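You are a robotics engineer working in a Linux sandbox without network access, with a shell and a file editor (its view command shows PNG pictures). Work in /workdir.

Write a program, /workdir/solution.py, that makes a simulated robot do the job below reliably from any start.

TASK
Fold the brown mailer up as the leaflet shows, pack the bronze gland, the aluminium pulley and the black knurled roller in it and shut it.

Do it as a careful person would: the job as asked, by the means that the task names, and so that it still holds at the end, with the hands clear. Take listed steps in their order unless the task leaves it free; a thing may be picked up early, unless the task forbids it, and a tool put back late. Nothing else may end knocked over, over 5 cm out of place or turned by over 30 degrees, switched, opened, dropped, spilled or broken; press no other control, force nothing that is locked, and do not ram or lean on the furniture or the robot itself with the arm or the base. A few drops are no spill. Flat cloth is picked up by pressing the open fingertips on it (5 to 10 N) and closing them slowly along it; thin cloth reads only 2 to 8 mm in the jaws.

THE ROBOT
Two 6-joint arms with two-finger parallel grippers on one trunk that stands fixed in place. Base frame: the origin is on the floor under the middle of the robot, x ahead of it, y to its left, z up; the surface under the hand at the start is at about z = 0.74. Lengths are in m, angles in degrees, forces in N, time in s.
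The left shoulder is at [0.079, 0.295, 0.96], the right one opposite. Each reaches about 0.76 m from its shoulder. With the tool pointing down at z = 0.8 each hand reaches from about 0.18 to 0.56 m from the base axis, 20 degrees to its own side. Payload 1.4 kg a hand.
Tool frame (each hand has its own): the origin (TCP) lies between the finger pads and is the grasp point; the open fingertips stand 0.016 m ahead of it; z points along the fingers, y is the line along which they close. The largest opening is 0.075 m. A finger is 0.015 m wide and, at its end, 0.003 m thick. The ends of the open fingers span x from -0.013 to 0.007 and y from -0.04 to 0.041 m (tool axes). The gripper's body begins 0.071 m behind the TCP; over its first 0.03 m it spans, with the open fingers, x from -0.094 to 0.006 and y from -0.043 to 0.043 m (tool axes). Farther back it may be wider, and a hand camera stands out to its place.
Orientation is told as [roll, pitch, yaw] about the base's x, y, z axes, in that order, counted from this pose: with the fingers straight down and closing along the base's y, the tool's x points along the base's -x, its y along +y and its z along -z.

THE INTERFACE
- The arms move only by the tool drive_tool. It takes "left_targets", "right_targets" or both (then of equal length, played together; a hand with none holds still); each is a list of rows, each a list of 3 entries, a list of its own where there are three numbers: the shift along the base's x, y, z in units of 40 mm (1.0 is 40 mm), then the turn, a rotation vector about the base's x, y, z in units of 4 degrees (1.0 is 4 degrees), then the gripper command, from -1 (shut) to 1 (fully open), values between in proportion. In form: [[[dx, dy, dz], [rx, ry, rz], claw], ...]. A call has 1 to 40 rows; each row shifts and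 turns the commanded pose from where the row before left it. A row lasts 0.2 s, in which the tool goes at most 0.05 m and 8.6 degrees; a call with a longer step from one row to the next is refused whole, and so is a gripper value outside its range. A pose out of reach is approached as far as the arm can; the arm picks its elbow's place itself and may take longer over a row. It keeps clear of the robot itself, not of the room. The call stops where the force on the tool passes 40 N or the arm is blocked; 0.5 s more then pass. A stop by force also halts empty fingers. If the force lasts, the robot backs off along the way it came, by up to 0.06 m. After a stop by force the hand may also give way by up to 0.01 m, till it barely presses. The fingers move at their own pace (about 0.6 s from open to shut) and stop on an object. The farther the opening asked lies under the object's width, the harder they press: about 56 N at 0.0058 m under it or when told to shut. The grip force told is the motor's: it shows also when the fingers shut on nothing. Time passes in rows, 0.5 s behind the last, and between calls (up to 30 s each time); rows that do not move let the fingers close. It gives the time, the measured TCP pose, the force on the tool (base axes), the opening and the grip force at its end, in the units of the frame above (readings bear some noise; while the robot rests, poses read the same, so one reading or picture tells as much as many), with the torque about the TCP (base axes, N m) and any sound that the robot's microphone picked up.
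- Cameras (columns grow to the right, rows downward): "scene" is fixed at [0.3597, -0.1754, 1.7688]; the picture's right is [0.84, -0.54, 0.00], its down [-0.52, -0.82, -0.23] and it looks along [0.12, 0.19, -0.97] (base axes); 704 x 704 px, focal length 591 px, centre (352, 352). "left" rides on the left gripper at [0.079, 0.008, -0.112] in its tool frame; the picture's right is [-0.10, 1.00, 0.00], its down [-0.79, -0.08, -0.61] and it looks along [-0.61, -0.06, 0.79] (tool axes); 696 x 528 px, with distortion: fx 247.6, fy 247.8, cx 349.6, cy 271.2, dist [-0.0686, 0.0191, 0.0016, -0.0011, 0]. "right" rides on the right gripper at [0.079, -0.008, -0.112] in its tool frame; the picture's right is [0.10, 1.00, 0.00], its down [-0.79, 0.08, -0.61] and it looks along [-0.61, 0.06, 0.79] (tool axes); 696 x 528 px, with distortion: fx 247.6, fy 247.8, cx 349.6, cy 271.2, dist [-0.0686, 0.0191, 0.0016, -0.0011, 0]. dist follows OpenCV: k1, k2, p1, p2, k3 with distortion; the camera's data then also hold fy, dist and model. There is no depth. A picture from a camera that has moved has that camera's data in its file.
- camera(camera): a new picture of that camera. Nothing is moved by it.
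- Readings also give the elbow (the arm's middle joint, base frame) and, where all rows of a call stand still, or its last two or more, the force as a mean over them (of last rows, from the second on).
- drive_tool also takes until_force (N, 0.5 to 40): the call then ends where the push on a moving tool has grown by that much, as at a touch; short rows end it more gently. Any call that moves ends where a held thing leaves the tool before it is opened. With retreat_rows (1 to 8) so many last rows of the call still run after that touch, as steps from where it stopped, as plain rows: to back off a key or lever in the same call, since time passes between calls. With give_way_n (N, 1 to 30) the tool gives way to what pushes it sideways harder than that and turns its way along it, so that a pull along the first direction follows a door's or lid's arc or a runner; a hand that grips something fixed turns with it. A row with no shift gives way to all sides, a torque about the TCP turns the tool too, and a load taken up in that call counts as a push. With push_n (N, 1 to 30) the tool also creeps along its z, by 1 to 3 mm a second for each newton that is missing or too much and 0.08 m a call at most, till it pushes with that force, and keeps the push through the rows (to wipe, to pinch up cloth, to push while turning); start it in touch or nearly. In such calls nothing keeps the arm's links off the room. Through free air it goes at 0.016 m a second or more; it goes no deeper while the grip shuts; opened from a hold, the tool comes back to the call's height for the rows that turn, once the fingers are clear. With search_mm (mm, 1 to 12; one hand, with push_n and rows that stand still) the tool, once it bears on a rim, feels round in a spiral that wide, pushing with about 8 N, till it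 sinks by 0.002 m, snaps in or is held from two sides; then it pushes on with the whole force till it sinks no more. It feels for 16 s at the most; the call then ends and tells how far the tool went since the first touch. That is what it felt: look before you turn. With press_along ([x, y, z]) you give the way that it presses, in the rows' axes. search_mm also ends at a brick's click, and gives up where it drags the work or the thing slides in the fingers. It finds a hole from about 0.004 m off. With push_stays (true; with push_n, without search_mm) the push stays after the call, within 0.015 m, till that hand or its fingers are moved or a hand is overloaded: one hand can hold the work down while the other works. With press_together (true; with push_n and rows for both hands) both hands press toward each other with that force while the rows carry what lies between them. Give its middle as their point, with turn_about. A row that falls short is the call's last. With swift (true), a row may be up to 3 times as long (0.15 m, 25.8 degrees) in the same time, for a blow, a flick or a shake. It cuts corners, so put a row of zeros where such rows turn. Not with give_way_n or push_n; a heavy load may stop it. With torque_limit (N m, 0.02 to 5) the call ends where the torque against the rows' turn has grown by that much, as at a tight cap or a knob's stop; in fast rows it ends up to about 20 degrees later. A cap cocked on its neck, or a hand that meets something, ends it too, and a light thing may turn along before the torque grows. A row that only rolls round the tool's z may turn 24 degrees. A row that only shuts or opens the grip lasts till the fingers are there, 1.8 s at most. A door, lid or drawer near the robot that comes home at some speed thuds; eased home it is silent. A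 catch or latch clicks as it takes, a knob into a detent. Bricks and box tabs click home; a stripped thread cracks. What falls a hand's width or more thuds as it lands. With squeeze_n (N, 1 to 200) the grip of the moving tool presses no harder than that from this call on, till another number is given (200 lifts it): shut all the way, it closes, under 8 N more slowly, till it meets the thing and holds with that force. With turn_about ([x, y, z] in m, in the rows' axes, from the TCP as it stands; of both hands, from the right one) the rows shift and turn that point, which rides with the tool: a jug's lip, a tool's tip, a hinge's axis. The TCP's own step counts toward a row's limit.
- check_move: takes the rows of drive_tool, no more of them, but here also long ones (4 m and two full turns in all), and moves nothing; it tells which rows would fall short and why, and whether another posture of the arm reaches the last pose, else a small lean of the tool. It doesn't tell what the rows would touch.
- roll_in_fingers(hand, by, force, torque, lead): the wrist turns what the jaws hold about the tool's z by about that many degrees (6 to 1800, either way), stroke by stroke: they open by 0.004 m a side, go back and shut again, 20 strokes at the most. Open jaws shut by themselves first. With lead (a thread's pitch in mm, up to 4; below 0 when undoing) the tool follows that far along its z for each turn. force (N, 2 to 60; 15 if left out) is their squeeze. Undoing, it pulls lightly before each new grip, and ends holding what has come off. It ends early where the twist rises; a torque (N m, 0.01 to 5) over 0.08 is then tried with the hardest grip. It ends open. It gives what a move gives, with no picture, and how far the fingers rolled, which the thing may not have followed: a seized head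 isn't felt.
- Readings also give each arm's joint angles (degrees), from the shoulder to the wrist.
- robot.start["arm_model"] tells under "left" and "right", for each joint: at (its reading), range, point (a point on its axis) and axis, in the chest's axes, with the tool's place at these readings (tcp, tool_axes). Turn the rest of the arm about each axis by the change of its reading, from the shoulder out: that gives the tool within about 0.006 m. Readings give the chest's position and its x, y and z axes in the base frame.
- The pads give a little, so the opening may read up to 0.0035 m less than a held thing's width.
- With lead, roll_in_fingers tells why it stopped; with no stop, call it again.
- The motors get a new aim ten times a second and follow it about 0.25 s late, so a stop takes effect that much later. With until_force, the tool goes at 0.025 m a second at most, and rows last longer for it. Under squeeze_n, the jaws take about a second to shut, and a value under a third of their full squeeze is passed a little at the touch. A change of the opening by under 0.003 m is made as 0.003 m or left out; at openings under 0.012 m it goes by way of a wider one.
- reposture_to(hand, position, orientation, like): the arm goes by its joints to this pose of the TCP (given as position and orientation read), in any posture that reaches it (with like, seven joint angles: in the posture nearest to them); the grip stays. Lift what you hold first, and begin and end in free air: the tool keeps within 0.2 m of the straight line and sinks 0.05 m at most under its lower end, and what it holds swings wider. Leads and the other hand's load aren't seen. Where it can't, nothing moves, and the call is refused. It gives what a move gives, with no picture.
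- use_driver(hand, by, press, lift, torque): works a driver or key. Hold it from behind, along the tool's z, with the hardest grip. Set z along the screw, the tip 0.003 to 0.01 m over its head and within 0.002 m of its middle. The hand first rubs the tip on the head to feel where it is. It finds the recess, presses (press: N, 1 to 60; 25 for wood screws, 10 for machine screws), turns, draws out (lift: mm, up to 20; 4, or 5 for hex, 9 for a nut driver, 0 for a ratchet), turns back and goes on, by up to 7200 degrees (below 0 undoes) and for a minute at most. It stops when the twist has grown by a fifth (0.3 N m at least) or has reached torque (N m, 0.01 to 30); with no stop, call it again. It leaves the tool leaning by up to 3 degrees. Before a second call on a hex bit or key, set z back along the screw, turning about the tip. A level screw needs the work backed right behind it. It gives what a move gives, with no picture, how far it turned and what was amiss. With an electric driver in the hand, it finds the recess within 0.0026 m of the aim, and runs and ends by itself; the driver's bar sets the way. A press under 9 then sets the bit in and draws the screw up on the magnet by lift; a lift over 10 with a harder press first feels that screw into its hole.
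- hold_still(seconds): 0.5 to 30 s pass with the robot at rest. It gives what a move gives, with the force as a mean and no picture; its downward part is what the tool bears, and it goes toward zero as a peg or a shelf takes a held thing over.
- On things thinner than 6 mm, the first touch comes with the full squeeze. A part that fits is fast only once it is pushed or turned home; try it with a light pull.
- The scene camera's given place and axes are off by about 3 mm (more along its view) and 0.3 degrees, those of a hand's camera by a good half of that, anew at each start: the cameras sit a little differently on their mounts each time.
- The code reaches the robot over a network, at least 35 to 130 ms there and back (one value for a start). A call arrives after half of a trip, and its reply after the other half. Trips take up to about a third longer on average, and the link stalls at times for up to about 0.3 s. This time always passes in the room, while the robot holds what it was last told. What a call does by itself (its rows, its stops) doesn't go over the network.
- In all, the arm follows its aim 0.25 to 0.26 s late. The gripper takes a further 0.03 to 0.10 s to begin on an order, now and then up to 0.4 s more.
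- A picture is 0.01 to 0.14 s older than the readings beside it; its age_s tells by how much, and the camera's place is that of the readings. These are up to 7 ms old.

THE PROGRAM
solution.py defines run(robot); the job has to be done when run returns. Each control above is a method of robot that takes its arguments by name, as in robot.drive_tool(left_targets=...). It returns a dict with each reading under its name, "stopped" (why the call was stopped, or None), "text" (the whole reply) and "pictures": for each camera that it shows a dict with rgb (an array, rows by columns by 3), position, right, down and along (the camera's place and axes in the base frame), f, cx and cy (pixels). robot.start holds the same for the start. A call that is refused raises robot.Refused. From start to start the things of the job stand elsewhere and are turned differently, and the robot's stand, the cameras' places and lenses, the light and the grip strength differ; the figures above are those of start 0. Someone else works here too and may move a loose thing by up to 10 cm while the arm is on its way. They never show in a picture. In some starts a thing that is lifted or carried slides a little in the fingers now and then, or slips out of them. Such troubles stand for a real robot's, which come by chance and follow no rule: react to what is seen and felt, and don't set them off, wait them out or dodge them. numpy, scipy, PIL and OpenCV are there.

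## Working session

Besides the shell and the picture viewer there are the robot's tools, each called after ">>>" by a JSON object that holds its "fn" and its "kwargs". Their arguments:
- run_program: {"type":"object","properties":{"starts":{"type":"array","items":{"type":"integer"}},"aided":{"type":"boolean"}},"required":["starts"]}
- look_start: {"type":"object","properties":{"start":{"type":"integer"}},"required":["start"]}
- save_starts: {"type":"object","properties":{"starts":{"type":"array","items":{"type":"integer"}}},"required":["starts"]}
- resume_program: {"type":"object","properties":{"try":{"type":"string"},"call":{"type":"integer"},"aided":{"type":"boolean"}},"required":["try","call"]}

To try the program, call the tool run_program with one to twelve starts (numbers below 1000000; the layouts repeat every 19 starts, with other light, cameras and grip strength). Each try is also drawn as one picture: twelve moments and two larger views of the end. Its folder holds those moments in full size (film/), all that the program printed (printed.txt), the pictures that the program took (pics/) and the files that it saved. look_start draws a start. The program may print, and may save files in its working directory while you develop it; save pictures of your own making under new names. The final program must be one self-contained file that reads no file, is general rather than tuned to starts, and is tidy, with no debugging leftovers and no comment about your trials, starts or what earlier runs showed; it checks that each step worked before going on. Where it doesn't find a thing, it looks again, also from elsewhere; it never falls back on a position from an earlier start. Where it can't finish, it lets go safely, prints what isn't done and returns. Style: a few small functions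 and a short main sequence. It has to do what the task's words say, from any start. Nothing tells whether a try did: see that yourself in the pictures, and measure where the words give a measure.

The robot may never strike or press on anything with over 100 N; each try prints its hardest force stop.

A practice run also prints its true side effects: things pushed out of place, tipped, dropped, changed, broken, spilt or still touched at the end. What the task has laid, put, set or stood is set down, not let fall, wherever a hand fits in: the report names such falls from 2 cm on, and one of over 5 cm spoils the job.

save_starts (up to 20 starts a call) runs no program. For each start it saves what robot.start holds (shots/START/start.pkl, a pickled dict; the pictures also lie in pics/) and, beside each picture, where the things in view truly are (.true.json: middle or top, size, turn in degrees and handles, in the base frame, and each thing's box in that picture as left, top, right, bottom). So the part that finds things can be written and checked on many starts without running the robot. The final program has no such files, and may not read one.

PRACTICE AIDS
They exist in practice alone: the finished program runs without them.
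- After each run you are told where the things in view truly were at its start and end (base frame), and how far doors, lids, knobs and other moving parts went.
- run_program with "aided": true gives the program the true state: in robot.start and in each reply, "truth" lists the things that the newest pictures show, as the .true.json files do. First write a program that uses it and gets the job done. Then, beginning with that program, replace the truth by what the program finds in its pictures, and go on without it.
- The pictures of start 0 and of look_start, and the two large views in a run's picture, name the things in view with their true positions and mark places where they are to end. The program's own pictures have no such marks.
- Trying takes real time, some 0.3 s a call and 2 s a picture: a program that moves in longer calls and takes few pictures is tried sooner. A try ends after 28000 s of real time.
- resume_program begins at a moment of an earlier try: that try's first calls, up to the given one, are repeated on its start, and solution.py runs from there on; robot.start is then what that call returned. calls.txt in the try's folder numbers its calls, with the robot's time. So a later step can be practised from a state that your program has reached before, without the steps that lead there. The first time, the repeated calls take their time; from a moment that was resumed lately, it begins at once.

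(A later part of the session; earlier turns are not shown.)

```bash
cd /workdir; ls
```

```text
__pycache__
c2.py
cal.py
dev0.py
dev1.py
dry.py
e.py
fit0.py
geo.py
hand.py
mk.sh
mont.py
off.py
pics
rect.py
res.py
runs
shots
solution.py
start0
state.py
v
```

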